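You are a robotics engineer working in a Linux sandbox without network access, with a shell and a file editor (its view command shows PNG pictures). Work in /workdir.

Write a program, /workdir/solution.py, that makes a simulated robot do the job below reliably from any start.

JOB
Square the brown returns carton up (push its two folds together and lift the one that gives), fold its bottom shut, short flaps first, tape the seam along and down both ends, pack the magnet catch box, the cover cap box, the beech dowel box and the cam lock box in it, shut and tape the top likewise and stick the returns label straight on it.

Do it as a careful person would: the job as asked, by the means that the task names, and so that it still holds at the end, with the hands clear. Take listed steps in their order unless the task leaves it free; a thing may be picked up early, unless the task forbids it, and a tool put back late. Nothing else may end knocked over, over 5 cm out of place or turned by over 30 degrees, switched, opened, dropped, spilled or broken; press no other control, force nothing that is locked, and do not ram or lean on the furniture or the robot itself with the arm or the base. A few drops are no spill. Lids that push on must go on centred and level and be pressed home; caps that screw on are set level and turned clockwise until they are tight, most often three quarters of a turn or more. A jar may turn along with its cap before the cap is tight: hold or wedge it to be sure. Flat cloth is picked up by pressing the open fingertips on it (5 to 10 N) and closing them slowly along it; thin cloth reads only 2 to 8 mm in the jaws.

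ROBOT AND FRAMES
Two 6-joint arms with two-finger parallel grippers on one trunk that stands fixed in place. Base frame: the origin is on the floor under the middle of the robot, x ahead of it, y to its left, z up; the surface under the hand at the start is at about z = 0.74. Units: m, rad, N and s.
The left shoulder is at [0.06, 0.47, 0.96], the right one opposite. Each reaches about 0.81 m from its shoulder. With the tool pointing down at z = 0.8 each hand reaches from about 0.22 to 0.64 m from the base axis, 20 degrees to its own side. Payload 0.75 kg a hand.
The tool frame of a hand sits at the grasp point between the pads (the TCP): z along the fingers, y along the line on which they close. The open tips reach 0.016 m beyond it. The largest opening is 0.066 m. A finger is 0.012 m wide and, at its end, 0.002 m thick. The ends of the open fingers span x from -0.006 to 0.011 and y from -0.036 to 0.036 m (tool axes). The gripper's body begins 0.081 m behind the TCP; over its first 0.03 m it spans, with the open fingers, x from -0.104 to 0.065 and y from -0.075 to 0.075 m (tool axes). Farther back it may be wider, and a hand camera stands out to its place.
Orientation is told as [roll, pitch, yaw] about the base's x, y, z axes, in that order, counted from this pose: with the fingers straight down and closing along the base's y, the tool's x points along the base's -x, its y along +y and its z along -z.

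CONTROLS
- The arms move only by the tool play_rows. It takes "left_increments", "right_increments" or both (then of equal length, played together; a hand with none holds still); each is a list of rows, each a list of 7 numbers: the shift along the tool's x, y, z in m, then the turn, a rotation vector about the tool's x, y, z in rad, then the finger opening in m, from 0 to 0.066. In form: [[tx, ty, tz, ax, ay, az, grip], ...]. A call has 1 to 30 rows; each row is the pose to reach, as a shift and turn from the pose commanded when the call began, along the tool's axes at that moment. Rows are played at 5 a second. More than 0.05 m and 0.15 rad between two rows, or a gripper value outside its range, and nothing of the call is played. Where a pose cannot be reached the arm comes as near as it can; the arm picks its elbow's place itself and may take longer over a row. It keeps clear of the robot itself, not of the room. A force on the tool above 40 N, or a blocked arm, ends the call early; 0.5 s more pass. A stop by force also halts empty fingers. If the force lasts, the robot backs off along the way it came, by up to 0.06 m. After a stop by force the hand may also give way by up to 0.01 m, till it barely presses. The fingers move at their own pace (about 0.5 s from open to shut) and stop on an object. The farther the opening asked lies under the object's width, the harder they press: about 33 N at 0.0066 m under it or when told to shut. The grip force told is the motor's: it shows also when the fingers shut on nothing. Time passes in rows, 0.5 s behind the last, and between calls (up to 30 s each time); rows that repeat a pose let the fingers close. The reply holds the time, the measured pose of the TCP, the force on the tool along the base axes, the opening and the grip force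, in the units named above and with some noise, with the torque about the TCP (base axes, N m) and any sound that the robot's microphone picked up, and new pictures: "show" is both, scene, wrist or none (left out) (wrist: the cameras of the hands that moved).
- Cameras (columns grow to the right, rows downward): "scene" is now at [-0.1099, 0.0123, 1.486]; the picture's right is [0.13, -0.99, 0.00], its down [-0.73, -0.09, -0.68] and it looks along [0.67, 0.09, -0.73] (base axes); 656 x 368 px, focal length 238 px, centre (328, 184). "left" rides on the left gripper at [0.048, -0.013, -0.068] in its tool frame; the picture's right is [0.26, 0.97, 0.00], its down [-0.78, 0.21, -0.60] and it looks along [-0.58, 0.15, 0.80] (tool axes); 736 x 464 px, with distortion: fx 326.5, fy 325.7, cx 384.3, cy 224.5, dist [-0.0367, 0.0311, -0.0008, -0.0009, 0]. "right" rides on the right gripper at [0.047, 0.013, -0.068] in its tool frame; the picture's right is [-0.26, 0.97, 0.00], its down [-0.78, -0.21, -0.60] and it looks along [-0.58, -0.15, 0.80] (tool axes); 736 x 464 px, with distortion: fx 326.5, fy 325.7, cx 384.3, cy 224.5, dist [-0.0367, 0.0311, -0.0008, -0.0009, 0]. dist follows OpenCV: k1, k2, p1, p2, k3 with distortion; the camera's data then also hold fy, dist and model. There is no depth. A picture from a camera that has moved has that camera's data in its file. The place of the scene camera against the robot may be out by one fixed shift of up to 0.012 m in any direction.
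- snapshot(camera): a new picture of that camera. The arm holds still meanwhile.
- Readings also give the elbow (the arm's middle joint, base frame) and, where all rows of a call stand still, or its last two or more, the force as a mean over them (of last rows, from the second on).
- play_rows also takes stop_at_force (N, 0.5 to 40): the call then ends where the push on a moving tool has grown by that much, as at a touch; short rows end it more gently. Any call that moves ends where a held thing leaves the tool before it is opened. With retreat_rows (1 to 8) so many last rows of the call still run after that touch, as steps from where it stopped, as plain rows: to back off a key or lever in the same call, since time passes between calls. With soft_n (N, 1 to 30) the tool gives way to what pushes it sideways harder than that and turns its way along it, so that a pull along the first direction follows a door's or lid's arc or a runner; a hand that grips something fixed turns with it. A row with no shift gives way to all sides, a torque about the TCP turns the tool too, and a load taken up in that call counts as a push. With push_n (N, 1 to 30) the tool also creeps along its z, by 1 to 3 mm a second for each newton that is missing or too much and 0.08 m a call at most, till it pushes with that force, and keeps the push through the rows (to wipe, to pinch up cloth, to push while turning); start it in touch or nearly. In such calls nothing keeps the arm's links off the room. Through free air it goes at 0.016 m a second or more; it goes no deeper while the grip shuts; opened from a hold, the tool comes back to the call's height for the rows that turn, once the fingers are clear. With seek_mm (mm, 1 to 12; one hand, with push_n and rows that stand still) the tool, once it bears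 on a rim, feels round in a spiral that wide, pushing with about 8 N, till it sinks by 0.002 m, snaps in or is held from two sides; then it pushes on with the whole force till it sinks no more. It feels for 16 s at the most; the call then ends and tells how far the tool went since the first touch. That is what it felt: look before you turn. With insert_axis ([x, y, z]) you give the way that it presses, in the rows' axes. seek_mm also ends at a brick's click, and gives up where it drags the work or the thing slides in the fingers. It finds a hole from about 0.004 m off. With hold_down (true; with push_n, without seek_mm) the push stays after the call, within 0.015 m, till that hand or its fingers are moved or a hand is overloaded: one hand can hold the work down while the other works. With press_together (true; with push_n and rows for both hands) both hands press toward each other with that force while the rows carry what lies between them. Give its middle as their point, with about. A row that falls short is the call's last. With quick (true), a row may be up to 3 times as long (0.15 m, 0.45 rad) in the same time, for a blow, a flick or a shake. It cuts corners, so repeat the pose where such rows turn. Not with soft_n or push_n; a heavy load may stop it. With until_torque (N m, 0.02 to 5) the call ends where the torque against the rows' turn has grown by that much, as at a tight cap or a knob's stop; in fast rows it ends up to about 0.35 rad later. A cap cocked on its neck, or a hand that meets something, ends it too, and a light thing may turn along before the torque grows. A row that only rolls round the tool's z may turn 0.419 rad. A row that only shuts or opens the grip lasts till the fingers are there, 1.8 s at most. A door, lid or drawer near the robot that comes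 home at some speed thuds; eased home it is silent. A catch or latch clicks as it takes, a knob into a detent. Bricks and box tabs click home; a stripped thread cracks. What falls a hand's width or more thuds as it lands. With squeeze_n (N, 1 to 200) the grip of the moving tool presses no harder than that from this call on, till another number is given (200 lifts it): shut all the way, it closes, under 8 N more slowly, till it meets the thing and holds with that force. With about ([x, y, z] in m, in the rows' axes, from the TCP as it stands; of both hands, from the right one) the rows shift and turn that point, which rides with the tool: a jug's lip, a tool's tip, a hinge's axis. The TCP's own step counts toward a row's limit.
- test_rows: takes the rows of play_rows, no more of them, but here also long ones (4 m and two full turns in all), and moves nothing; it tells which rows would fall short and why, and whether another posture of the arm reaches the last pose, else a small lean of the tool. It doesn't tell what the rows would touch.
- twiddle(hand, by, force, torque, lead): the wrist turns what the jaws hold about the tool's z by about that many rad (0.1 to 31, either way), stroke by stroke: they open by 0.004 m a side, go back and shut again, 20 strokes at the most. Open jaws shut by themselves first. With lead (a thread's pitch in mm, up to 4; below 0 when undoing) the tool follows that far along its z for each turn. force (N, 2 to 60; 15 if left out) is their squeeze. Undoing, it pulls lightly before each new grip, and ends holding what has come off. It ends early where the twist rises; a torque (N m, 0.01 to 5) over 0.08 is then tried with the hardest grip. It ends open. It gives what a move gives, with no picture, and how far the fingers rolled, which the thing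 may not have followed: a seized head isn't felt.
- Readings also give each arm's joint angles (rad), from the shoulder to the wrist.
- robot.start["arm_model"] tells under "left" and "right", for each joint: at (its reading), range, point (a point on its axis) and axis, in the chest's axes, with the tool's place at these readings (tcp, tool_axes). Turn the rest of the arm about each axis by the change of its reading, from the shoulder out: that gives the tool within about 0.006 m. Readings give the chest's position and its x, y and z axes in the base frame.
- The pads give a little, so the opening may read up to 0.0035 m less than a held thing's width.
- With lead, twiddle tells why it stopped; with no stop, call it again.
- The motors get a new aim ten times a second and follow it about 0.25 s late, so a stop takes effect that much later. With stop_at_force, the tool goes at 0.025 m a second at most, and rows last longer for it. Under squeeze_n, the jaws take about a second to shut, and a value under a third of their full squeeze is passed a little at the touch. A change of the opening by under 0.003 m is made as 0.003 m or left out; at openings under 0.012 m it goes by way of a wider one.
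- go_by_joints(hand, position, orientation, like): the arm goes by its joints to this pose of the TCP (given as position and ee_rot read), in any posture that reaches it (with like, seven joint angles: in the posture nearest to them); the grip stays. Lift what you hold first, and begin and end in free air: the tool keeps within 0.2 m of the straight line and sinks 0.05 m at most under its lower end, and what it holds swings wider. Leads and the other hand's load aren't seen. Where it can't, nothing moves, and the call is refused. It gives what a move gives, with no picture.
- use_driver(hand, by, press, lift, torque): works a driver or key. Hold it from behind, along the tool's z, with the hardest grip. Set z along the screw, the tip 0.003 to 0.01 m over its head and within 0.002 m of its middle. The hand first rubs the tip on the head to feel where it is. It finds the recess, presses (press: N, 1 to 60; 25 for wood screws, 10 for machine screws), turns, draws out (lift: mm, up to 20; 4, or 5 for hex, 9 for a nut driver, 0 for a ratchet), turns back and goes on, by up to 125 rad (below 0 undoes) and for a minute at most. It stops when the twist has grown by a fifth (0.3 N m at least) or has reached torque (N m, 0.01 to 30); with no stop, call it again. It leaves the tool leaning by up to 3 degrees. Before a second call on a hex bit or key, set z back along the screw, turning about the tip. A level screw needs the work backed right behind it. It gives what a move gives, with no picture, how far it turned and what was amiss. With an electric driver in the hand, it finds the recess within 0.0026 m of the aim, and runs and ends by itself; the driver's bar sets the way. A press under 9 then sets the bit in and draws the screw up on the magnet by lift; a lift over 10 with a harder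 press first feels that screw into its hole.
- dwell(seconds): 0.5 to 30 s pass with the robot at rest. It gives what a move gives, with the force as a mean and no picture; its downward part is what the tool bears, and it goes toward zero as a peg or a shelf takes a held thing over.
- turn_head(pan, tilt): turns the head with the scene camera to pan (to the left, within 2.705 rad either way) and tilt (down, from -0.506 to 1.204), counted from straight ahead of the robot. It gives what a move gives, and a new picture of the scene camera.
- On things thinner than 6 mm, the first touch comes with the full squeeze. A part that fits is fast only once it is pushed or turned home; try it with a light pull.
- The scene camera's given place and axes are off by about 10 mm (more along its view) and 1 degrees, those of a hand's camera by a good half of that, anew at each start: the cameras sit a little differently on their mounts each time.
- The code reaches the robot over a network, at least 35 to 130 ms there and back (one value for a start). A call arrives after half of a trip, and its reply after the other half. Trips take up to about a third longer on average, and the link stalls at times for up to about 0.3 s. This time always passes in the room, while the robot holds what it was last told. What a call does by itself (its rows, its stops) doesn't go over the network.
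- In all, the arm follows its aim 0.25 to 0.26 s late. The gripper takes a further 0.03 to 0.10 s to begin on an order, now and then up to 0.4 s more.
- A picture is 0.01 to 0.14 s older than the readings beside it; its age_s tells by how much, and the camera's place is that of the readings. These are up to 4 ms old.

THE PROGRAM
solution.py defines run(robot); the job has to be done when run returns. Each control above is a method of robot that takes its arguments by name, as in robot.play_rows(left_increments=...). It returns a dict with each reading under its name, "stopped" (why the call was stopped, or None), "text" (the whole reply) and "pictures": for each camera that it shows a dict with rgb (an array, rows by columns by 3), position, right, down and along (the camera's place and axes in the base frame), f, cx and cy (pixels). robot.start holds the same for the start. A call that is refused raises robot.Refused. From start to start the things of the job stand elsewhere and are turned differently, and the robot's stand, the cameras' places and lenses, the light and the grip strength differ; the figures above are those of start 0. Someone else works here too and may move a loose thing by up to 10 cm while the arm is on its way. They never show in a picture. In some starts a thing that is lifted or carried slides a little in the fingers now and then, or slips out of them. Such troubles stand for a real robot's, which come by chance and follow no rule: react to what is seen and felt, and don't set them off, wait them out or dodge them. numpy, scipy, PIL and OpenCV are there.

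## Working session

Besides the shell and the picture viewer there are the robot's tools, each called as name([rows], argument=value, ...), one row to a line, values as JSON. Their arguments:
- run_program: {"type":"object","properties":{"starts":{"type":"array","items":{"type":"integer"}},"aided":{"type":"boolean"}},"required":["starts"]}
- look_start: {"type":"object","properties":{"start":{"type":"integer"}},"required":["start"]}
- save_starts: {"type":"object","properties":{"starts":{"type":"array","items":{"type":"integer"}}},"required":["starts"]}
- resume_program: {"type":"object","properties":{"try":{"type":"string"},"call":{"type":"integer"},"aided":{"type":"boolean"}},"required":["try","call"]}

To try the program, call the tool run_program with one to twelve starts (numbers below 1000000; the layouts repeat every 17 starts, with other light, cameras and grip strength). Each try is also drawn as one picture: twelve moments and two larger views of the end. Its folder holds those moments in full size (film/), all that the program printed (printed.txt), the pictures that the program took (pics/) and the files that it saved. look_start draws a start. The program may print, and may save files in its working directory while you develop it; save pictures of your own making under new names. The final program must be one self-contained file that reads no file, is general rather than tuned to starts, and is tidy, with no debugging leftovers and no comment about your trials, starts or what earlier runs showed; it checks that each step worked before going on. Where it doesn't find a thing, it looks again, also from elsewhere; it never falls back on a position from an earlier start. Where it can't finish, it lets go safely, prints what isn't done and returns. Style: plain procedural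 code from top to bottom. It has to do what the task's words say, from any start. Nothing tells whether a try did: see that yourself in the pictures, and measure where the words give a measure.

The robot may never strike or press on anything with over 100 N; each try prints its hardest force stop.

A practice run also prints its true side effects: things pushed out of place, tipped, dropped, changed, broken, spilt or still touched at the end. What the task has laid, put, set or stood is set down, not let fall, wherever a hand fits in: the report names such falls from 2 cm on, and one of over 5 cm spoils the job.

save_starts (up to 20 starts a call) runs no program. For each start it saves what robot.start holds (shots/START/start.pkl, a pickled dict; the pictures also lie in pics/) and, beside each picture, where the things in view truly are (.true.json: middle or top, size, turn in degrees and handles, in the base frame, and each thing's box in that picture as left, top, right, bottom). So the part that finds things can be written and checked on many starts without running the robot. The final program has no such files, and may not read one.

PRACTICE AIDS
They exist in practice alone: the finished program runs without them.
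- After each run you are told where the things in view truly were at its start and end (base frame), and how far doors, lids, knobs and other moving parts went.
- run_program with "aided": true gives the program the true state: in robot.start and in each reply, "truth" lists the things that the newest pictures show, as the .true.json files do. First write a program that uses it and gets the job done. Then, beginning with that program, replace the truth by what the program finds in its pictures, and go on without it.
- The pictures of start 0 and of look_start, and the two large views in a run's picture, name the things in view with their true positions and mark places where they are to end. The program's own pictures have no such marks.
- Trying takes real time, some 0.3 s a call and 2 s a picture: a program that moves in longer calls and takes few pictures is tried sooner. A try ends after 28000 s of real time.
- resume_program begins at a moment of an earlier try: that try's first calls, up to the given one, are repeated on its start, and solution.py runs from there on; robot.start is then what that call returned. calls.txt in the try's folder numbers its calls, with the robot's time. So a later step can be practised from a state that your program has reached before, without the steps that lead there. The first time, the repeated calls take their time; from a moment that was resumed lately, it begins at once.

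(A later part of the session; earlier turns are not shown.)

```bash
cd /workdir && ls && ls src dev runs | head -150 && wc -l src/*.py
```

```text
dev
pics
runs
shots
solution.py
src
start0
dev:
build.py
camerr.py
ctl.py
e1.py
e2.py
e3.py
e4.py
e5.py
e6.py
err2.py
err3.py
errmodel.py
fitlag.py
geo.py
kin.py
kp.py
lay.py
lg
lib.py
lib0.py
m0.png
m1.png
m2.png
mont.py
pnp.py
pnp_0.pkl
pnp_3.pkl
reach.py
t1.py
t2.py
t_cal.py
v.png
v2.png
x1.py
x2.py
x3.py
x4.py
x5.py
x6.py
x7.py
x8.py
y1.py
y2.py
y3.py
y4.py
y5.py
y6.py
y7.py
z1.py
z2.py
z3.py
z4.py
z5.py

runs:
002_start1
003_start0
004_start0
005_start0
006_start0
007_start0
008_start0
008_start3
009_start0
010_start3
010_start8
011_start3
012_start3
013_start3
014_start3
015_start3
016_start3
017_start3
018_start3
019_start3
020_start3
021_start3
022_start3
023_start3
024_start3
025_start3
026_start3
027_start3
028_start3
029_start3
030_start3
031_start3
032_start3
033_start3
034_start3
035_start3
036_start3
037_start3
038_start3
039_start3
040_start3
041_start3
042_start3
043_start3
044_start3
045_start3
046_start3
047_start3
048_start3
049_start3
050_start3
051_start3
052_start3

src:
a_core.py
b_see.py
c_room.py
dev_tools.py
e_fold.py
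g_tape.py
  324 src/a_core.py
  249 src/b_see.py
  158 src/c_room.py
  115 src/dev_tools.py
  152 src/e_fold.py
   33 src/g_tape.py
 1031 total
```

```bash
cd /workdir && cat src/a_core.py
```

```text
"""Squares up, packs, tapes and labels the returns carton with two arms.

Poses are 4 x 4 matrices in the base frame; lengths are in metres and angles in degrees, joint angles in radians.
"""
import math
from types import SimpleNamespace

import cv2
import numpy as np
from scipy.ndimage import map_coordinates
from scipy.spatial.transform import Rotation

X, Y, Z = np.eye(3)
TABLE = 0.74


class Trouble(Exception):
    """A step could not be done."""


# ---------------------------------------------------------------- geometry

def vec(*values):
    return np.array(values, float)


def unit(v):
    return np.asarray(v, float) / np.linalg.norm(v)


def pose(position, axes=np.eye(3)):
    T = np.eye(4)
    T[:3, :3], T[:3, 3] = axes, position
    return T


def shift(x=0.0, y=0.0, z=0.0):
    return pose((x, y, z))


def spin(axis, degrees):
    return pose((0, 0, 0), cv2.Rodrigues(unit(axis) * math.radians(degrees))[0])


def nudge(twist):
    """The pose of a shift and a rotation vector, given as six numbers."""
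    return pose(twist[:3], cv2.Rodrigues(np.array(twist[3:6], float))[0])


def twist_of(T):
    return np.r_[T[:3, 3], Rotation.from_matrix(T[:3, :3]).as_rotvec()]


def inverse(T):
    return pose(-T[:3, :3].T @ T[:3, 3], T[:3, :3].T)


def put(T, points):
    return np.asarray(points, float) @ T[:3, :3].T + T[:3, 3]


def blend(A, B, part):
    return A @ nudge(twist_of(inverse(A) @ B) * part)


def on_table(x, y, yaw):
    return shift(x, y, TABLE) @ spin(Z, yaw)


def yaw_of(T):
    return math.degrees(math.atan2(T[1, 0], T[0, 0]))


def wrap(degrees, period=360.0):
    return (degrees + period / 2) % period - period / 2


def solve(misfit, sizes, tolerance, rounds=1):
    """The unknowns, of about these sizes, that make the misfits least, and the weights of that finding.

    Misfits well over the tolerance count little.
    """
    x = np.zeros(len(sizes))
    for _ in range(rounds):
        here = misfit(x * sizes)
        slope = np.column_stack([(misfit((x + step) * sizes) - here) / 1e-3 for step in 1e-3 * np.eye(len(x))])
        change = np.zeros(len(x))
        for ease in (4, 2, 1, 1, 1, 1):
            trust = 1 / (1 + ((here + slope @ change) / (ease * tolerance)) ** 2)
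            weights = slope.T @ (slope * trust[:, None]) + np.eye(len(x))
            change = -np.linalg.solve(weights, slope.T @ (trust * here) + x)
        x += change
    return x * sizes, weights / np.outer(sizes, sizes)


# ---------------------------------------------------------------- the arms

UPPER_ARM = vec(0.0595, 0.0, 0.3)
FOREARM, HAND, TIP = 0.3, 0.2, 0.016
OPEN = 0.066
JOINT_LOW = vec(-3.054, -1.815, 0.035, -3.054, -1.832, -3.054)
JOINT_HIGH = vec(3.054, 1.221, 3.106, 3.054, 2.199, 3.054)
STIFFNESS = vec(155.0, 115.0, 220.0, 85.0, 85.0, 11.5)
DOWN = spin(Y, 180)


def new_arm(name, side):
    return SimpleNamespace(name=name, side=side, shoulder=vec(0.06, 0.47 * side, 0.96), error=np.zeros(15),
                           grip=OPEN, push=np.zeros(3), load=(0.0, np.zeros(3)), drag=np.zeros(6), trim=np.zeros(6),
                           held=np.zeros((0, 3)), point=np.zeros(3))


LEFT, RIGHT = new_arm("left", 1), new_arm("right", -1)
ARMS = (LEFT, RIGHT)
JOB = SimpleNamespace(robot=None, blocks={}, heard="")


def chain(arm, q):
    """A point on each joint's axis, the axes, and the tool's pose as the motors would read it at joint angles q."""
    R, p = np.eye(3), arm.shoulder
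    points, axes = [], []
    for joint, link in enumerate((0 * Z, UPPER_ARM, FOREARM * Z, 0 * Z, 0 * Z, HAND * Z)):
        axis = Y if joint in (1, 2, 4) else -arm.side * Z
        points.append(p)
        axes.append(R @ axis)
        R = R @ cv2.Rodrigues(axis * q[joint])[0]
        p = p + R @ link
    return np.array(points), np.array(axes), pose(p, R)


def tool_at(arm, q, error=None):
    """Where the tool truly is at readings q. The error holds six joint offsets, a shoulder shift and a camera twist."""
    error = arm.error if error is None else error
    return pose(error[6:9]) @ chain(arm, q + error[:6])[2]


def postures(arm, T):
    """The readings, for both ways of bending the wrist, at which the tool truly has pose T."""
    wrist = T[:3, 3] - HAND * T[:3, 2] - arm.shoulder - arm.error[6:9]
    upper, crook = np.linalg.norm(UPPER_ARM), math.atan2(UPPER_ARM[0], UPPER_ARM[2])
    cosine = (wrist @ wrist - upper ** 2 - FOREARM ** 2) / (2 * upper * FOREARM)
    if abs(cosine) > 1:
        return []
    waist, bend = math.atan2(wrist[1], wrist[0]), math.acos(cosine)
    lean = (math.atan2(math.hypot(wrist[0], wrist[1]), wrist[2])
            - math.atan2(FOREARM * math.sin(bend), upper + FOREARM * math.cos(bend)))
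    M = (cv2.Rodrigues(Z * waist)[0] @ cv2.Rodrigues(Y * (lean + bend))[0]).T @ T[:3, :3]
    found = []
    for way in (1, -1):
        roll, twirl = math.atan2(way * M[1, 2], way * M[0, 2]), math.atan2(way * M[2, 1], -way * M[2, 0])
        pitch = way * math.acos(np.clip(M[2, 2], -1, 1))
        found.append(vec(-arm.side * waist, lean - crook, bend + crook, -arm.side * roll, pitch, -arm.side * twirl)
                     - arm.error[:6])
    return found


def leeway(q):
    """How far the joints are from their limits and the elbow from being stretched."""
    return min(np.min(q - JOINT_LOW), np.min(JOINT_HIGH - q), q[2] - 0.35)


def posture_near(arm, T, near):
    found = postures(arm, T)
    return min(found, key=lambda q: np.abs(q - near).sum()) if found else None


def best_posture(arm, poses):
    """The leeway and the first posture of the best way to pass through the poses without flipping the wrist."""
    best = (-math.inf, None)
    for first in postures(arm, poses[0]):
        q, room = first, leeway(first)
        for T in poses[1:]:
            following = posture_near(arm, T, q)
            if following is None or np.abs(following - q).max() > 2.0:
                room = -math.inf
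                break
            q, room = following, min(room, leeway(following))
        if min(room, 0.3) > min(best[0], 0.3):
            best = (room, first)
    return best


def lag(arm, q):
    """By how much the command has to lead readings q against gravity, joint friction and the wanted push."""
    points, axes, T = chain(arm, q)
    shoulder, elbow, wrist = points[0], points[2], points[3]
    masses = ((1, 0.8, 0.2 * shoulder + 0.8 * elbow), (2, 0.8, 0.4 * elbow + 0.6 * wrist),
              (4, 0.75, wrist + 0.07 * T[:3, 2]), (5, 0.1, put(T, (-0.08, 0, -0.125))))

    def torque(force, point):
        return np.sum(axes * np.cross(point - points, force), axis=1)

    weight = sum(torque(-9.8 * mass * Z, point)[1] for _, mass, point in masses)
    sag = vec(0, -0.0035 - 0.00275 * weight, -0.0055, 0, 0, 0)
    effort = torque(arm.push, put(T, arm.point)) + torque(9.8 * arm.load[0] * Z, put(T, arm.load[1]))
    friction = vec(0.003, 0.0075 + 0.0017 * abs(weight + effort[1]), 0.0085, 0.004, 0.0045, 0.004)
    return sag + 0.9 * friction * arm.drag + effort / STIFFNESS + arm.trim


def take(reply):
    """Notes the readings of a reply."""
    for arm in ARMS:
        arm.q = np.delete(np.array(reply[arm.name + "_joint angles"], float), 2)
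        arm.pose = tool_at(arm, arm.q)
        arm.force = np.array(reply[arm.name + "_force"], float)
        arm.torque = np.array(reply[arm.name + "_torque"], float)  #D
        arm.width = reply[arm.name + "_gripper_width"]
    return reply


def rest_where_it_is(arm):
    arm.trim, arm.drag, arm.push = np.zeros(6), np.zeros(6), np.zeros(3)
    arm.aim, arm.goal, arm.sent = arm.q, arm.pose, chain(arm, arm.q + lag(arm, arm.q))[2]


def commands_for(arm, poses, push):
    """The commanded poses that bring the tool through the poses, while its push changes evenly to the given one."""
    commands, first_push = [], arm.push
    for count, T in enumerate(poses, 1):
        q = posture_near(arm, T, arm.aim)
        if q is None or leeway(q) < 0 or np.abs(q - arm.aim).max() > 1.0:
            raise Trouble(f"the {arm.name} arm cannot reach {T[:3, 3].round(3)}")
        arm.drag = np.clip(arm.drag + (q - arm.aim) / 0.0015, -1, 1)
        arm.trim = arm.trim * np.exp(-np.abs(q - arm.aim).max() / 0.3)
        arm.push = first_push + (push - first_push) * count / len(poses)
        arm.aim, arm.goal = q, T
        commands.append(chain(arm, q + lag(arm, q))[2])
    return commands


def send(arms, tracks, **options):
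    """Plays one list of commanded poses for each arm, with rows put in where a step is too long."""
    rows, last = [], [arm.sent for arm in arms]
    for row in zip(*tracks):
        steps = [twist_of(inverse(A) @ B) for A, B in zip(last, row)]
        parts = max(int(max(np.linalg.norm(s[:3]) / 0.048, np.linalg.norm(s[3:]) / 0.145)) + 1 for s in steps)
        rows += [[blend(A, B, k / parts) for A, B in zip(last, row)] for k in range(1, parts + 1)]
        last = row
    for first in range(0, len(rows), 30):
        batch = rows[first:first + 30]
        increments = {arm.name + "_increments": [[*map(float, twist_of(inverse(arm.sent) @ row[k])), float(arm.grip)]
                                                 for row in batch] for k, arm in enumerate(arms)}
        reply = take(JOB.robot.play_rows(**increments, **options))
        for arm, T in zip(arms, batch[-1]):
            arm.sent = T
        JOB.heard += reply["text"].partition("heard:")[2].partition("\n")[0]
        trace(arms, reply)  #D
        if reply["stopped"]:
            for arm in arms:
                rest_where_it_is(arm)
            raise Trouble(reply["stopped"])


def glide(*legs, speed=0.12, **options):
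    """Moves the arms together. Each leg is (arm, poses) or (arm, poses, push), with equally many poses."""
    arms = [leg[0] for leg in legs]
    tracks, last = [[] for _ in legs], [arm.goal for arm in arms]
    for row in zip(*(leg[1] for leg in legs)):
        steps = [twist_of(inverse(A) @ B) for A, B in zip(last, row)]
        length = max(max(np.linalg.norm(s[:3]), 0.2 * np.linalg.norm(s[3:])) for s in steps)
        parts = max(1, math.ceil(length / (0.2 * speed) - 0.01))
        for track, A, B in zip(tracks, last, row):
            track += [blend(A, B, k / parts) for k in range(1, parts + 1)]
        last = row
    pushes = [leg[2] if len(leg) > 2 else leg[0].push for leg in legs]
    send(arms, [commands_for(*each) for each in zip(arms, tracks, pushes)], **options)


def move(arm, *poses, speed=0.12, push=None, **options):
    glide((arm, poses, arm.push if push is None else push), speed=speed, **options)


def set_grip(arm, opening, **options):
    arm.grip = opening
    send([arm], [[arm.sent]], **options)


def miss(arm):
    """From the tool's goal to where it is."""
    return arm.pose[:3, 3] - arm.goal[:3, 3]


def settle(*arms, within=0.001):
    """Trims the commands of arms in free air until their tools are at their goals."""
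    for _ in range(3):
        off = [arm for arm in arms if np.linalg.norm(miss(arm)) > within or np.abs(arm.aim - arm.q).max() > 0.012]
        if not off:
            return
        for arm in off:
            wanting = arm.aim - arm.q
            arm.drag = np.where(np.abs(wanting) > 0.0012, np.sign(wanting), arm.drag)
            arm.trim = arm.trim + np.where(np.abs(wanting) > 0.0012, 0.6 * wanting, 0)
        glide(*((arm, [arm.goal]) for arm in off))


def go_by_joints(arm, q, splits=2):
    """Goes straight in joint space, which may flip the wrist. A way that is refused is halved."""
    arm.drag, arm.trim, arm.push = np.clip((q - arm.q) / 0.01, -1, 1), np.zeros(6), np.zeros(3)
    command = chain(arm, q + lag(arm, q))[2]
    angles = Rotation.from_matrix(command[:3, :3] @ DOWN[:3, :3].T).as_euler("xyz")
    try:
        reply = take(JOB.robot.go_by_joints(hand=arm.name, position=command[:3, 3].tolist(), orientation=angles.tolist(),
                                            like=np.insert(q, 2, 0.0).tolist()))
    except JOB.robot.Refused:
        log("    refused", q.round(1))  #D
        if splits == 0:
            raise Trouble(f"the {arm.name} arm finds no way to {command[:3, 3].round(3)}")
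        halfway = (arm.q + q) / 2
        halfway[4] = math.copysign(max(0.25, abs(halfway[4])), halfway[4])
        go_by_joints(arm, halfway, splits - 1)
        return go_by_joints(arm, q, splits - 1)
    arm.aim, arm.goal, arm.sent = q, tool_at(arm, q), command
    trace([arm], reply)  #D
    if reply["stopped"]:
        rest_where_it_is(arm)
        raise Trouble(f"the {arm.name} arm was stopped on its way")


def fingers(tips, heading, lean, roll=0.0):
    """The pose with the fingertips at a place, leaning from straight down toward a heading.

    With no roll the fingers are side by side and the small camera is under them.
    """
    return pose(tips) @ spin(Z, heading) @ spin(Y, -lean) @ DOWN @ spin(Z, roll) @ shift(z=-TIP)
```

```bash
cd /workdir && cat src/b_see.py src/c_room.py
```

```text
# ---------------------------------------------------------------- pictures

def camera_pose(picture):
    left, _, right = np.linalg.svd(np.column_stack([picture["right"], picture["down"], picture["along"]]))
    return pose(picture["position"], left @ right)


def view_of(picture, camera):
    lens = np.array([[picture["f"], 0, picture["cx"]], [0, picture.get("fy", picture["f"]), picture["cy"]], [0, 0, 1.0]])
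    return SimpleNamespace(rgb=np.asarray(picture["rgb"], np.float32), camera=camera, lens=lens,
                           distortion=np.array(picture.get("dist", np.zeros(5)), float))


def eye_in_tool(arm, error=None):
    return arm.mount @ nudge((arm.error if error is None else error)[9:])


def look(arm=None):
    """A new picture of the arm's hand camera, or of the scene camera."""
    name = arm.name if arm else "scene"
    picture = JOB.robot.snapshot(camera=name)["pictures"][name]
    if arm is None:
        view = view_of(picture, camera_pose(picture) @ JOB.head_error)
    else:
        read = postures_as_read(arm, camera_pose(picture) @ inverse(arm.mount))
        view = view_of(picture, tool_at(arm, read) @ eye_in_tool(arm))
        view.q = read
    keep(view, name)  #D
    return view


def postures_as_read(arm, T):
    """The readings at which the motors tell pose T."""
    return posture_near(arm, pose(arm.error[6:9]) @ T, arm.q - arm.error[:6]) + arm.error[:6]


def project(view, points, camera=None):
    seen = put(inverse(view.camera if camera is None else camera), points)
    x, y = (seen[..., k] / np.maximum(seen[..., 2], 0.01) for k in (0, 1))
    k1, k2, p1, p2 = view.distortion[:4]
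    r = np.minimum(x * x + y * y, 4.0)
    bulge = 1 + k1 * r + k2 * r * r
    flat = np.stack([x * bulge + 2 * p1 * x * y + p2 * (r + 2 * x * x), y * bulge + p1 * (r + 2 * y * y) + 2 * p2 * x * y], -1)
    return flat * np.diag(view.lens)[:2] + view.lens[:2, 2]


def sample(image, pixels):
    """The image's values at the pixels, not a number outside it."""
    return map_coordinates(image, [pixels[..., 1], pixels[..., 0]], order=1, cval=np.nan)


def from_above(view, image, centre, half, height, step):
    """The image as seen from above on a level plane: rows run along x and columns along y. Also gives the places."""
    along = [centre[k] + np.arange(-half[k], half[k] + step / 2, step) for k in (0, 1)]
    places = np.stack([*np.meshgrid(*along, indexing="ij"), np.full((len(along[0]), len(along[1])), height)], -1)
    return sample(image, project(view, places)).astype(np.float32), places


def aiming(arm, eye, target, heading):
    """The tool's pose at which its camera looks from the eye at the target, with the picture's top toward a heading."""
    along = unit(np.subtract(target, eye))
    right = unit(np.cross(along, spin(Z, heading)[:3, 0]))
    return pose(eye, np.column_stack([right, np.cross(along, right), along])) @ inverse(eye_in_tool(arm))


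def warmth(view):
    """Red less blue: high on card, negative on the blue table, near zero on the grey robot."""
    smooth = cv2.GaussianBlur(view.rgb, (0, 0), 0.7)
    return smooth[..., 0] - smooth[..., 2]


def hue(view):
    """The same as a ratio, which shade does not change: about 1 on card and 0 on the table."""
    smooth = cv2.GaussianBlur(view.rgb, (0, 0), 0.7)
    ratio = np.log((smooth[..., 0] + 12) / (smooth[..., 2] + 12))
    blue = ratio[(ratio < -0.12) & (smooth[..., 2] > 50)]
    return (ratio - (np.median(blue) if blue.size > 500 else -0.35)) / 0.95


def outline(segments, spacing):
    """Points along the segments, and a point a little farther on for each."""
    points, ahead = [], []
    for start, end in np.asarray(segments, float):
        run = np.linspace(start, end, max(2, int(np.linalg.norm(end - start) / spacing)))
        points.append(run)
        ahead.append(run + 0.001 * unit(end - start))
    return np.concatenate(points), np.concatenate(ahead)


def normals_at(pixels, pixels_ahead):
    """Outward normals of an outline that runs anticlockwise as the camera sees it."""
    tangent = pixels_ahead - pixels
    tangent /= np.linalg.norm(tangent, axis=1, keepdims=True) + 1e-9
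    return np.column_stack([-tangent[:, 1], tangent[:, 0]])


# ---------------------------------------------------------------- the flat carton, and calibration on it

# The flat carton's frame lies under the middle of its lower long wall, with x along the folds and y to the left.
FLAT_MIDDLE = vec(0.0, -0.075, 0.012)
FLAT_EDGES = [((-0.1265, -0.050, 0.014), (-0.1265, -0.250, 0.014)), ((0.1265, -0.250, 0.014), (0.1265, -0.050, 0.014)),
              ((-0.1253, 0.100, 0.0077), (-0.1253, -0.040, 0.0126)), ((0.1253, -0.040, 0.0126), (0.1253, 0.100, 0.0077)),
              ((0.120, 0.1025, 0.0076), (0.055, 0.1025, 0.0076)), ((-0.055, 0.1025, 0.0076), (-0.120, 0.1025, 0.0076)),
              ((-0.120, -0.2524, 0.013), (-0.055, -0.2524, 0.013)), ((0.055, -0.2524, 0.013), (0.120, -0.2524, 0.013))]


def spot_flat_carton(view):
    """The flat carton's pose to a few millimetres, or None."""
    step = 0.004
    tone, places = from_above(view, hue(view), (0.44, -0.08), (0.34, 0.46), TABLE + 0.01, step)
    vote = np.nan_to_num((tone > 0.7) * 1.0 - (tone < 0.25)).astype(np.float32)
    grid = np.stack(np.meshgrid(*[np.arange(-60, 61) * step] * 2, indexing="ij"), -1)
    best = (0.0, None)
    for yaw in range(-60, 61, 2):
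        beyond = np.max(np.abs(grid @ spin(Z, yaw)[:2, :2]) - (0.126, 0.178), axis=-1)
        inner, rim = (beyond < 0) & (beyond > -0.03), (beyond > 0) & (beyond < 0.012)
        kernel = 0.3 * (beyond < 0) / np.sum(beyond < 0) + 0.3 * inner / inner.sum() - 0.4 * rim / rim.sum()
        score = cv2.filter2D(vote, -1, kernel.astype(np.float32), borderType=cv2.BORDER_CONSTANT)
        if score.max() > best[0]:
            x, y, _ = places[np.unravel_index(score.argmax(), score.shape)]
            best = (score.max(), on_table(x, y, yaw) @ shift(y=-FLAT_MIDDLE[1]))
    log("flat score", round(float(best[0]), 2))  #D
    return best[1] if best[0] > 0.6 else None


def card_edges(view, pixels, normals, reach, gap):
    """For each pixel the nearest way along its normal to where lit card ends and, within the gap, the table begins."""
    ways = np.arange(-reach - 3, reach + gap, 0.5)
    rays = pixels[:, None] + normals[:, None] * ways[:, None]
    warm, tone = sample(view.warmth, rays), sample(view.hue, rays)
    inside, count = 6, len(ways) - 6 - int(2 * gap)
    level = 0.45 * warm[:, :count]
    here, beyond = warm[:, inside:inside + count], warm[:, inside + 1:inside + 1 + count]
    table = np.lib.stride_tricks.sliding_window_view(tone < 0.25, int(2 * gap), axis=1).any(-1)[:, inside:inside + count]
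    crossing = (here > level) & (beyond <= level) & (tone[:, :count] > 0.7) & (level > 12) & table
    with np.errstate(divide="ignore", invalid="ignore"):
        found = np.where(crossing, ways[inside:inside + count] + 0.5 * (here - level) / (here - beyond), np.inf)
    return found[np.arange(len(found)), np.abs(found).argmin(axis=1)]


def sight_flat_carton(view, flat, reach):
    """Fits the flat carton's outline. Gives the camera's pose in the carton's frame and its weights, or None."""
    view.warmth, view.hue = warmth(view), hue(view)
    points, ahead = outline(FLAT_EDGES, 0.005)
    camera = inverse(flat) @ view.camera
    gap = max(4.0, 0.012 * view.lens[0, 0] / np.linalg.norm(camera[:3, 3] - FLAT_MIDDLE))
    for search in (reach, reach, reach / 2, reach / 4, 5, 3, 3):
        pixels = project(view, points, camera)
        normals = normals_at(pixels, project(view, ahead, camera))
        ways = card_edges(view, pixels, normals, search, gap)
        good = np.isfinite(ways)
        if good.sum() < 50:
            return None

        def misfit(twist):
            moved = project(view, points[good], camera @ nudge(twist)) - pixels[good]
            return np.sum(moved * normals[good], axis=1) - ways[good]

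        change, weights = solve(misfit, np.repeat((0.03, 0.15), 3), search / 7)
        left_over = np.median(np.abs(misfit(change)))
        camera = camera @ nudge(change)
    log("   sight", good.sum(), left_over.round(2))  #D
    if left_over > 0.5:
        return None
    spread = np.linalg.inv(weights) * 0.6 ** 2 + np.diag(np.repeat((0.0004, 0.0008), 3) ** 2)
    return camera, np.linalg.cholesky(np.linalg.inv(spread)).T


# Ahead, to the arm's own side, above the table, and the heading of the picture's top.
CALIBRATION_EYES = [(-0.10, 0.16, 0.30, 150), (0.04, 0.22, 0.27, 90), (0.10, 0.10, 0.30, 30), (-0.02, 0.04, 0.36, -20),
                    (-0.14, 0.00, 0.27, -100), (-0.08, 0.14, 0.36, -150), (-0.16, 0.02, 0.28, 170),
                    (0.00, 0.10, 0.28, 110), (-0.06, 0.26, 0.26, -60), (-0.12, 0.20, 0.33, 40)]
ERROR_SIZES = np.r_[np.radians([0.6, 0.3, 0.3, 1.5, 2.0, 1.5]), [0.003] * 3, [0.006] * 3, np.radians([0.5] * 3)]


def fit_errors(sights, head_sight, head, flat):
    """Sets both arms' errors and the scene camera's from the sights. Gives the carton's pose and each sight's misfit."""
    def unpack(x):
        return {"left": x[:15], "right": x[15:30]}, nudge(x[30:36]), flat @ shift(x[36], x[37]) @ nudge((0, 0, 0, 0, 0, x[38]))

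    def misfits(x):
        errors, head_error, carton = unpack(x)
        cameras = [tool_at(arm, q, errors[arm.name]) @ eye_in_tool(arm, errors[arm.name]) for arm, q, _ in sights]
        seen = [sight for _, _, sight in sights] + [head_sight]
        return np.array([weights @ twist_of(inverse(carton @ found) @ camera)
                         for camera, (found, weights) in zip(cameras + [head @ head_error], seen)])

    sizes = np.r_[ERROR_SIZES, ERROR_SIZES, [0.01] * 3, [0.015] * 3, 0.1, 0.1, 0.5]
    x = solve(lambda x: misfits(x).ravel(), sizes, 15.0, rounds=3)[0]
    errors, JOB.head_error, carton = unpack(x)
    for arm in ARMS:
        arm.error = errors[arm.name]
        arm.pose, arm.goal = tool_at(arm, arm.q), tool_at(arm, arm.aim)
    return carton, np.linalg.norm(misfits(x), axis=1)[:-1]


def find_flat_carton():
    """Looks with the scene camera. Gives the view, the carton's pose and the sight of it."""
    for _ in range(3):
        view = look()
        flat = spot_flat_carton(view)
        sight = None if flat is None else sight_flat_carton(view, flat, 8)
        if sight:
            return view, flat, sight
        JOB.robot.dwell(seconds=1.0)
    raise Trouble("the flat carton is not to be seen")


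def calibrate():
    """Finds the arms' and cameras' errors from views of the flat carton, and with them the carton's pose."""
    for _ in range(3):
        JOB.head_error = np.eye(4)
        before, flat, head_sight = find_flat_carton()
        middle, sights = put(flat, FLAT_MIDDLE), []
        for arm in ARMS:
            for ahead, aside, up, heading in CALIBRATION_EYES:
                eye = middle + vec(ahead, aside * arm.side, up)
                for _ in range(4):
                    room, posture = best_posture(arm, [aiming(arm, eye, middle, heading * arm.side)])
                    if room > 0.15:
                        swing(arm, tool_at(arm, posture), posture)
                        view = look(arm)
                        sight = sight_flat_carton(view, flat, 44)
                        sights += [(arm, view.q, sight)] if sight else []
                        break
                    eye[:2] += 0.05 * unit(arm.shoulder[:2] - eye[:2])
            park(arm)
        after = sight_flat_carton(look(), flat, 8)
        if not after or np.linalg.norm(put(inverse(after[0]), FLAT_MIDDLE) - put(inverse(head_sight[0]), FLAT_MIDDLE)) > 0.006:
            continue
        carton, misfit = fit_errors(sights, head_sight, before.camera, flat)
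        log("misfit", misfit.round(1))  #D
        sights = [sight for sight, size in zip(sights, misfit) if size < 8]
        if all(sum(sight[0] is arm for sight in sights) >= 5 for arm in ARMS):
            JOB.flat = fit_errors(sights, head_sight, before.camera, flat)[0] if len(sights) < len(misfit) else carton
            return
    raise Trouble("the cameras could not be calibrated on the flat carton")


def begin(robot):
    JOB.robot, JOB.head_error = robot, np.eye(4)
    take(robot.start)
    for arm in ARMS:
        rest_where_it_is(arm)
        arm.mount = inverse(arm.pose) @ camera_pose(robot.start["pictures"][arm.name])
    take(robot.turn_head(pan=0.0, tilt=0.95))
    park(LEFT, RIGHT)


# ---------------------------------------------------------------- room to move

def block(frame, low, high):
    """A box between two corners given in a frame."""
    low, high = np.asarray(low, float), np.asarray(high, float)
    return inverse(frame @ pose((low + high) / 2)), np.abs(high - low) / 2


def corners(low, high, count=2):
    return np.stack(np.meshgrid(*np.linspace(low, high, count).T, indexing="ij"), -1).reshape(-1, 3)


def distance(points, blocks):
    """From each point to the nearest of the blocks; negative inside."""
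    nearest = np.full(len(points), np.inf)
    for frame, half in blocks:
        beyond = np.abs(put(frame, points)) - half
        nearest = np.minimum(nearest, np.linalg.norm(np.maximum(beyond, 0), axis=1) + np.minimum(beyond.max(axis=1), 0))
    return nearest


# The rail, the motor, the wrist and the two cameras, in the tool's frame.
HAND_PARTS = [((-0.022, -0.075, -0.105), (0.022, 0.075, -0.081)), ((-0.03, -0.03, -0.14), (0.03, 0.03, -0.105)),
              ((-0.03, -0.03, -0.23), (0.03, 0.03, -0.14)), ((-0.104, -0.025, -0.145), (-0.03, 0.025, -0.105)),
              ((0.03, -0.03, -0.095), (0.065, 0.03, -0.07))]
HAND_POINTS = np.concatenate([corners(low, high, 3) for low, high in HAND_PARTS])
FINGER_POINTS = corners((0, -0.04, -0.04), (0, 0.04, TIP))
FURNITURE = [block(np.eye(4), (0.0, -2.0, 0.0), (2.0, 2.0, TABLE)), block(np.eye(4), (-1.0, -2.0, 0.0), (0.2, 2.0, 0.81)),
             block(np.eye(4), (0.67, -0.3, 0.0), (1.0, 0.3, 1.05)), block(np.eye(4), (-1.0, -0.2, 0.0), (-0.04, 0.2, 2.0))]


def arm_points(arm, q):
    """Points round the hand's body and the forearm, without the fingers."""
    joints, _, T = chain(arm, q + arm.error[:6])
    bone = np.linspace(joints[2], joints[3], 7)
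    return np.concatenate([put(T, HAND_POINTS), (bone[:, None] + 0.035 * np.r_[np.eye(3), -np.eye(3)]).reshape(-1, 3)])


def hand_blocks(T):
    return [block(T, low, high) for low, high in HAND_PARTS]


def obstacles(*besides):
    return FURNITURE + [each for name, each in JOB.blocks.items() if name not in besides]


def merit(arm, poses, blocks, first=None):
    """How well the arm can pass through the poses, from 1 (with ease) to under 0 (not at all), and its first posture."""
    best = (-math.inf, None)
    for start in postures(arm, poses[0]) if first is None else [first]:
        q, worst = start, 1.0
        for T in poses:
            before, q = q, posture_near(arm, T, q)
            if q is None or np.abs(q - before).max() > 1.2:
                worst = -math.inf
                break
            worst = min(worst, (leeway(q) - 0.03) / 0.3, (abs(q[4] + arm.error[4]) - 0.08) / 0.25)
            if worst > -1:
                worst = min(worst, (distance(arm_points(arm, q), blocks).min() - 0.003) / 0.025)
        best = max(best, (worst, start), key=lambda each: each[0])
    return best


def choose(arm, plans, blocks, what):
    """The plan, a list of poses, that the arm can follow best, and its first posture. Early plans are preferred."""
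    best = (0.0, None, None)
    for plan in plans:
        score, posture = merit(arm, plan, blocks)
        if score > best[0] + 0.05 * (best[1] is not None):
            best = (score, plan, posture)
        if best[0] > 0.9:
            break
    log("   choose", arm.name, what, round(best[0], 2))  #D
    if best[1] is None:
        raise Trouble(f"the {arm.name} arm finds no way to {what}")
    return best[1:]


def raised(T, height):
    return shift(z=height) @ T


def other_arm(arm):
    """Blocks round the other arm's hand, forearm and what it holds."""
    other = RIGHT if arm is LEFT else LEFT
    joints, axes, T = chain(other, other.q + other.error[:6])
    along = unit(joints[3] - joints[2])
    forearm = pose(joints[2], np.column_stack([np.cross(axes[2], along), axes[2], along]))
    blocks = hand_blocks(T) + [block(forearm, (-0.035, -0.035, 0), (0.035, 0.035, FOREARM))]
    return blocks + ([block(T, other.held.min(axis=0), other.held.max(axis=0))] if len(other.held) else [])


def clearance(arm, q, blocks):
    reaching = put(tool_at(arm, q), np.r_[FINGER_POINTS, arm.held])
    return distance(np.r_[arm_points(arm, q), reaching], blocks).min()


def route(arm, goal):
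    """Postures that lead to the goal clear of everything, by way of raised ones where need be."""
    def lifted(q, by):
        return np.clip(q - by * np.eye(6)[1], JOINT_LOW + 0.1, JOINT_HIGH - 0.1)

    blocks, start = obstacles() + other_arm(arm), arm.q
    ends = clearance(arm, start, blocks), clearance(arm, goal, blocks)
    ways = [[]] + [[lifted(q, by) for q in pair] for by in (0.2, 0.45, 0.8)
                   for pair in ([start], [goal], [(start + goal) / 2], [start, goal])]
    best = (-math.inf, None)
    for way in ways:
        stops = [start, *way, goal]
        path = np.concatenate([np.linspace(A, B, 2 + int(np.abs(B - A).max() / 0.12)) for A, B in zip(stops, stops[1:])])
        wanted = np.minimum(0.03, np.minimum(*(room + 0.04 * np.abs(path - q).max(axis=1)
                                               for room, q in zip(ends, (start, goal)))))
        spare = min(clearance(arm, q, blocks) - room for q, room in zip(path, wanted))
        best = max(best, (spare, stops[1:]), key=lambda each: each[0])
        if spare > -0.002:
            break
    if len(best[1]) > 1 or best[0] < -0.002: log("    route", len(best[1]), round(best[0], 3), np.round(ends, 3))  #D
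    return best[1]


def swing(arm, T, posture=None):
    """Goes to a pose through free air."""
    q = best_posture(arm, [T])[1] if posture is None else posture
    if q is None or leeway(q) < 0:
        raise Trouble(f"the {arm.name} arm cannot reach {T[:3, 3].round(3)}")
    for stop in route(arm, q):
        go_by_joints(arm, stop)


def parked(arm):
    return fingers((0.27, 0.42 * arm.side, 1.06), -20 * arm.side, 20)


def park(*arms):
    for arm in arms:
        swing(arm, parked(arm))



def go_above(arm, T, posture, height):
    """Swings to where the tool can come straight down to pose T and have the given posture there."""
    for z in np.linspace(0, height - T[2, 3], 6)[1:]:
        higher = posture_near(arm, raised(T, z), posture)
        if higher is None or leeway(higher) < 0.03 or np.abs(higher - posture).max() > 0.9:
            break
        posture = higher
    swing(arm, tool_at(arm, posture), posture)


def withdraw(arm, height):
    """Lifts the tool to a height, and toward its shoulder where it would not reach otherwise."""
    inward = unit((arm.shoulder - arm.goal[:3, 3]) * (1, 1, 0))
    for back in (0.0, 0.02, 0.04, 0.07, 0.1):
        T = pose(back * inward + max(0.0, height - arm.goal[2, 3]) * Z) @ arm.goal
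        q = posture_near(arm, T, arm.aim)
        if q is not None and leeway(q) > 0.05:
            return move(arm, T, speed=0.2)
```

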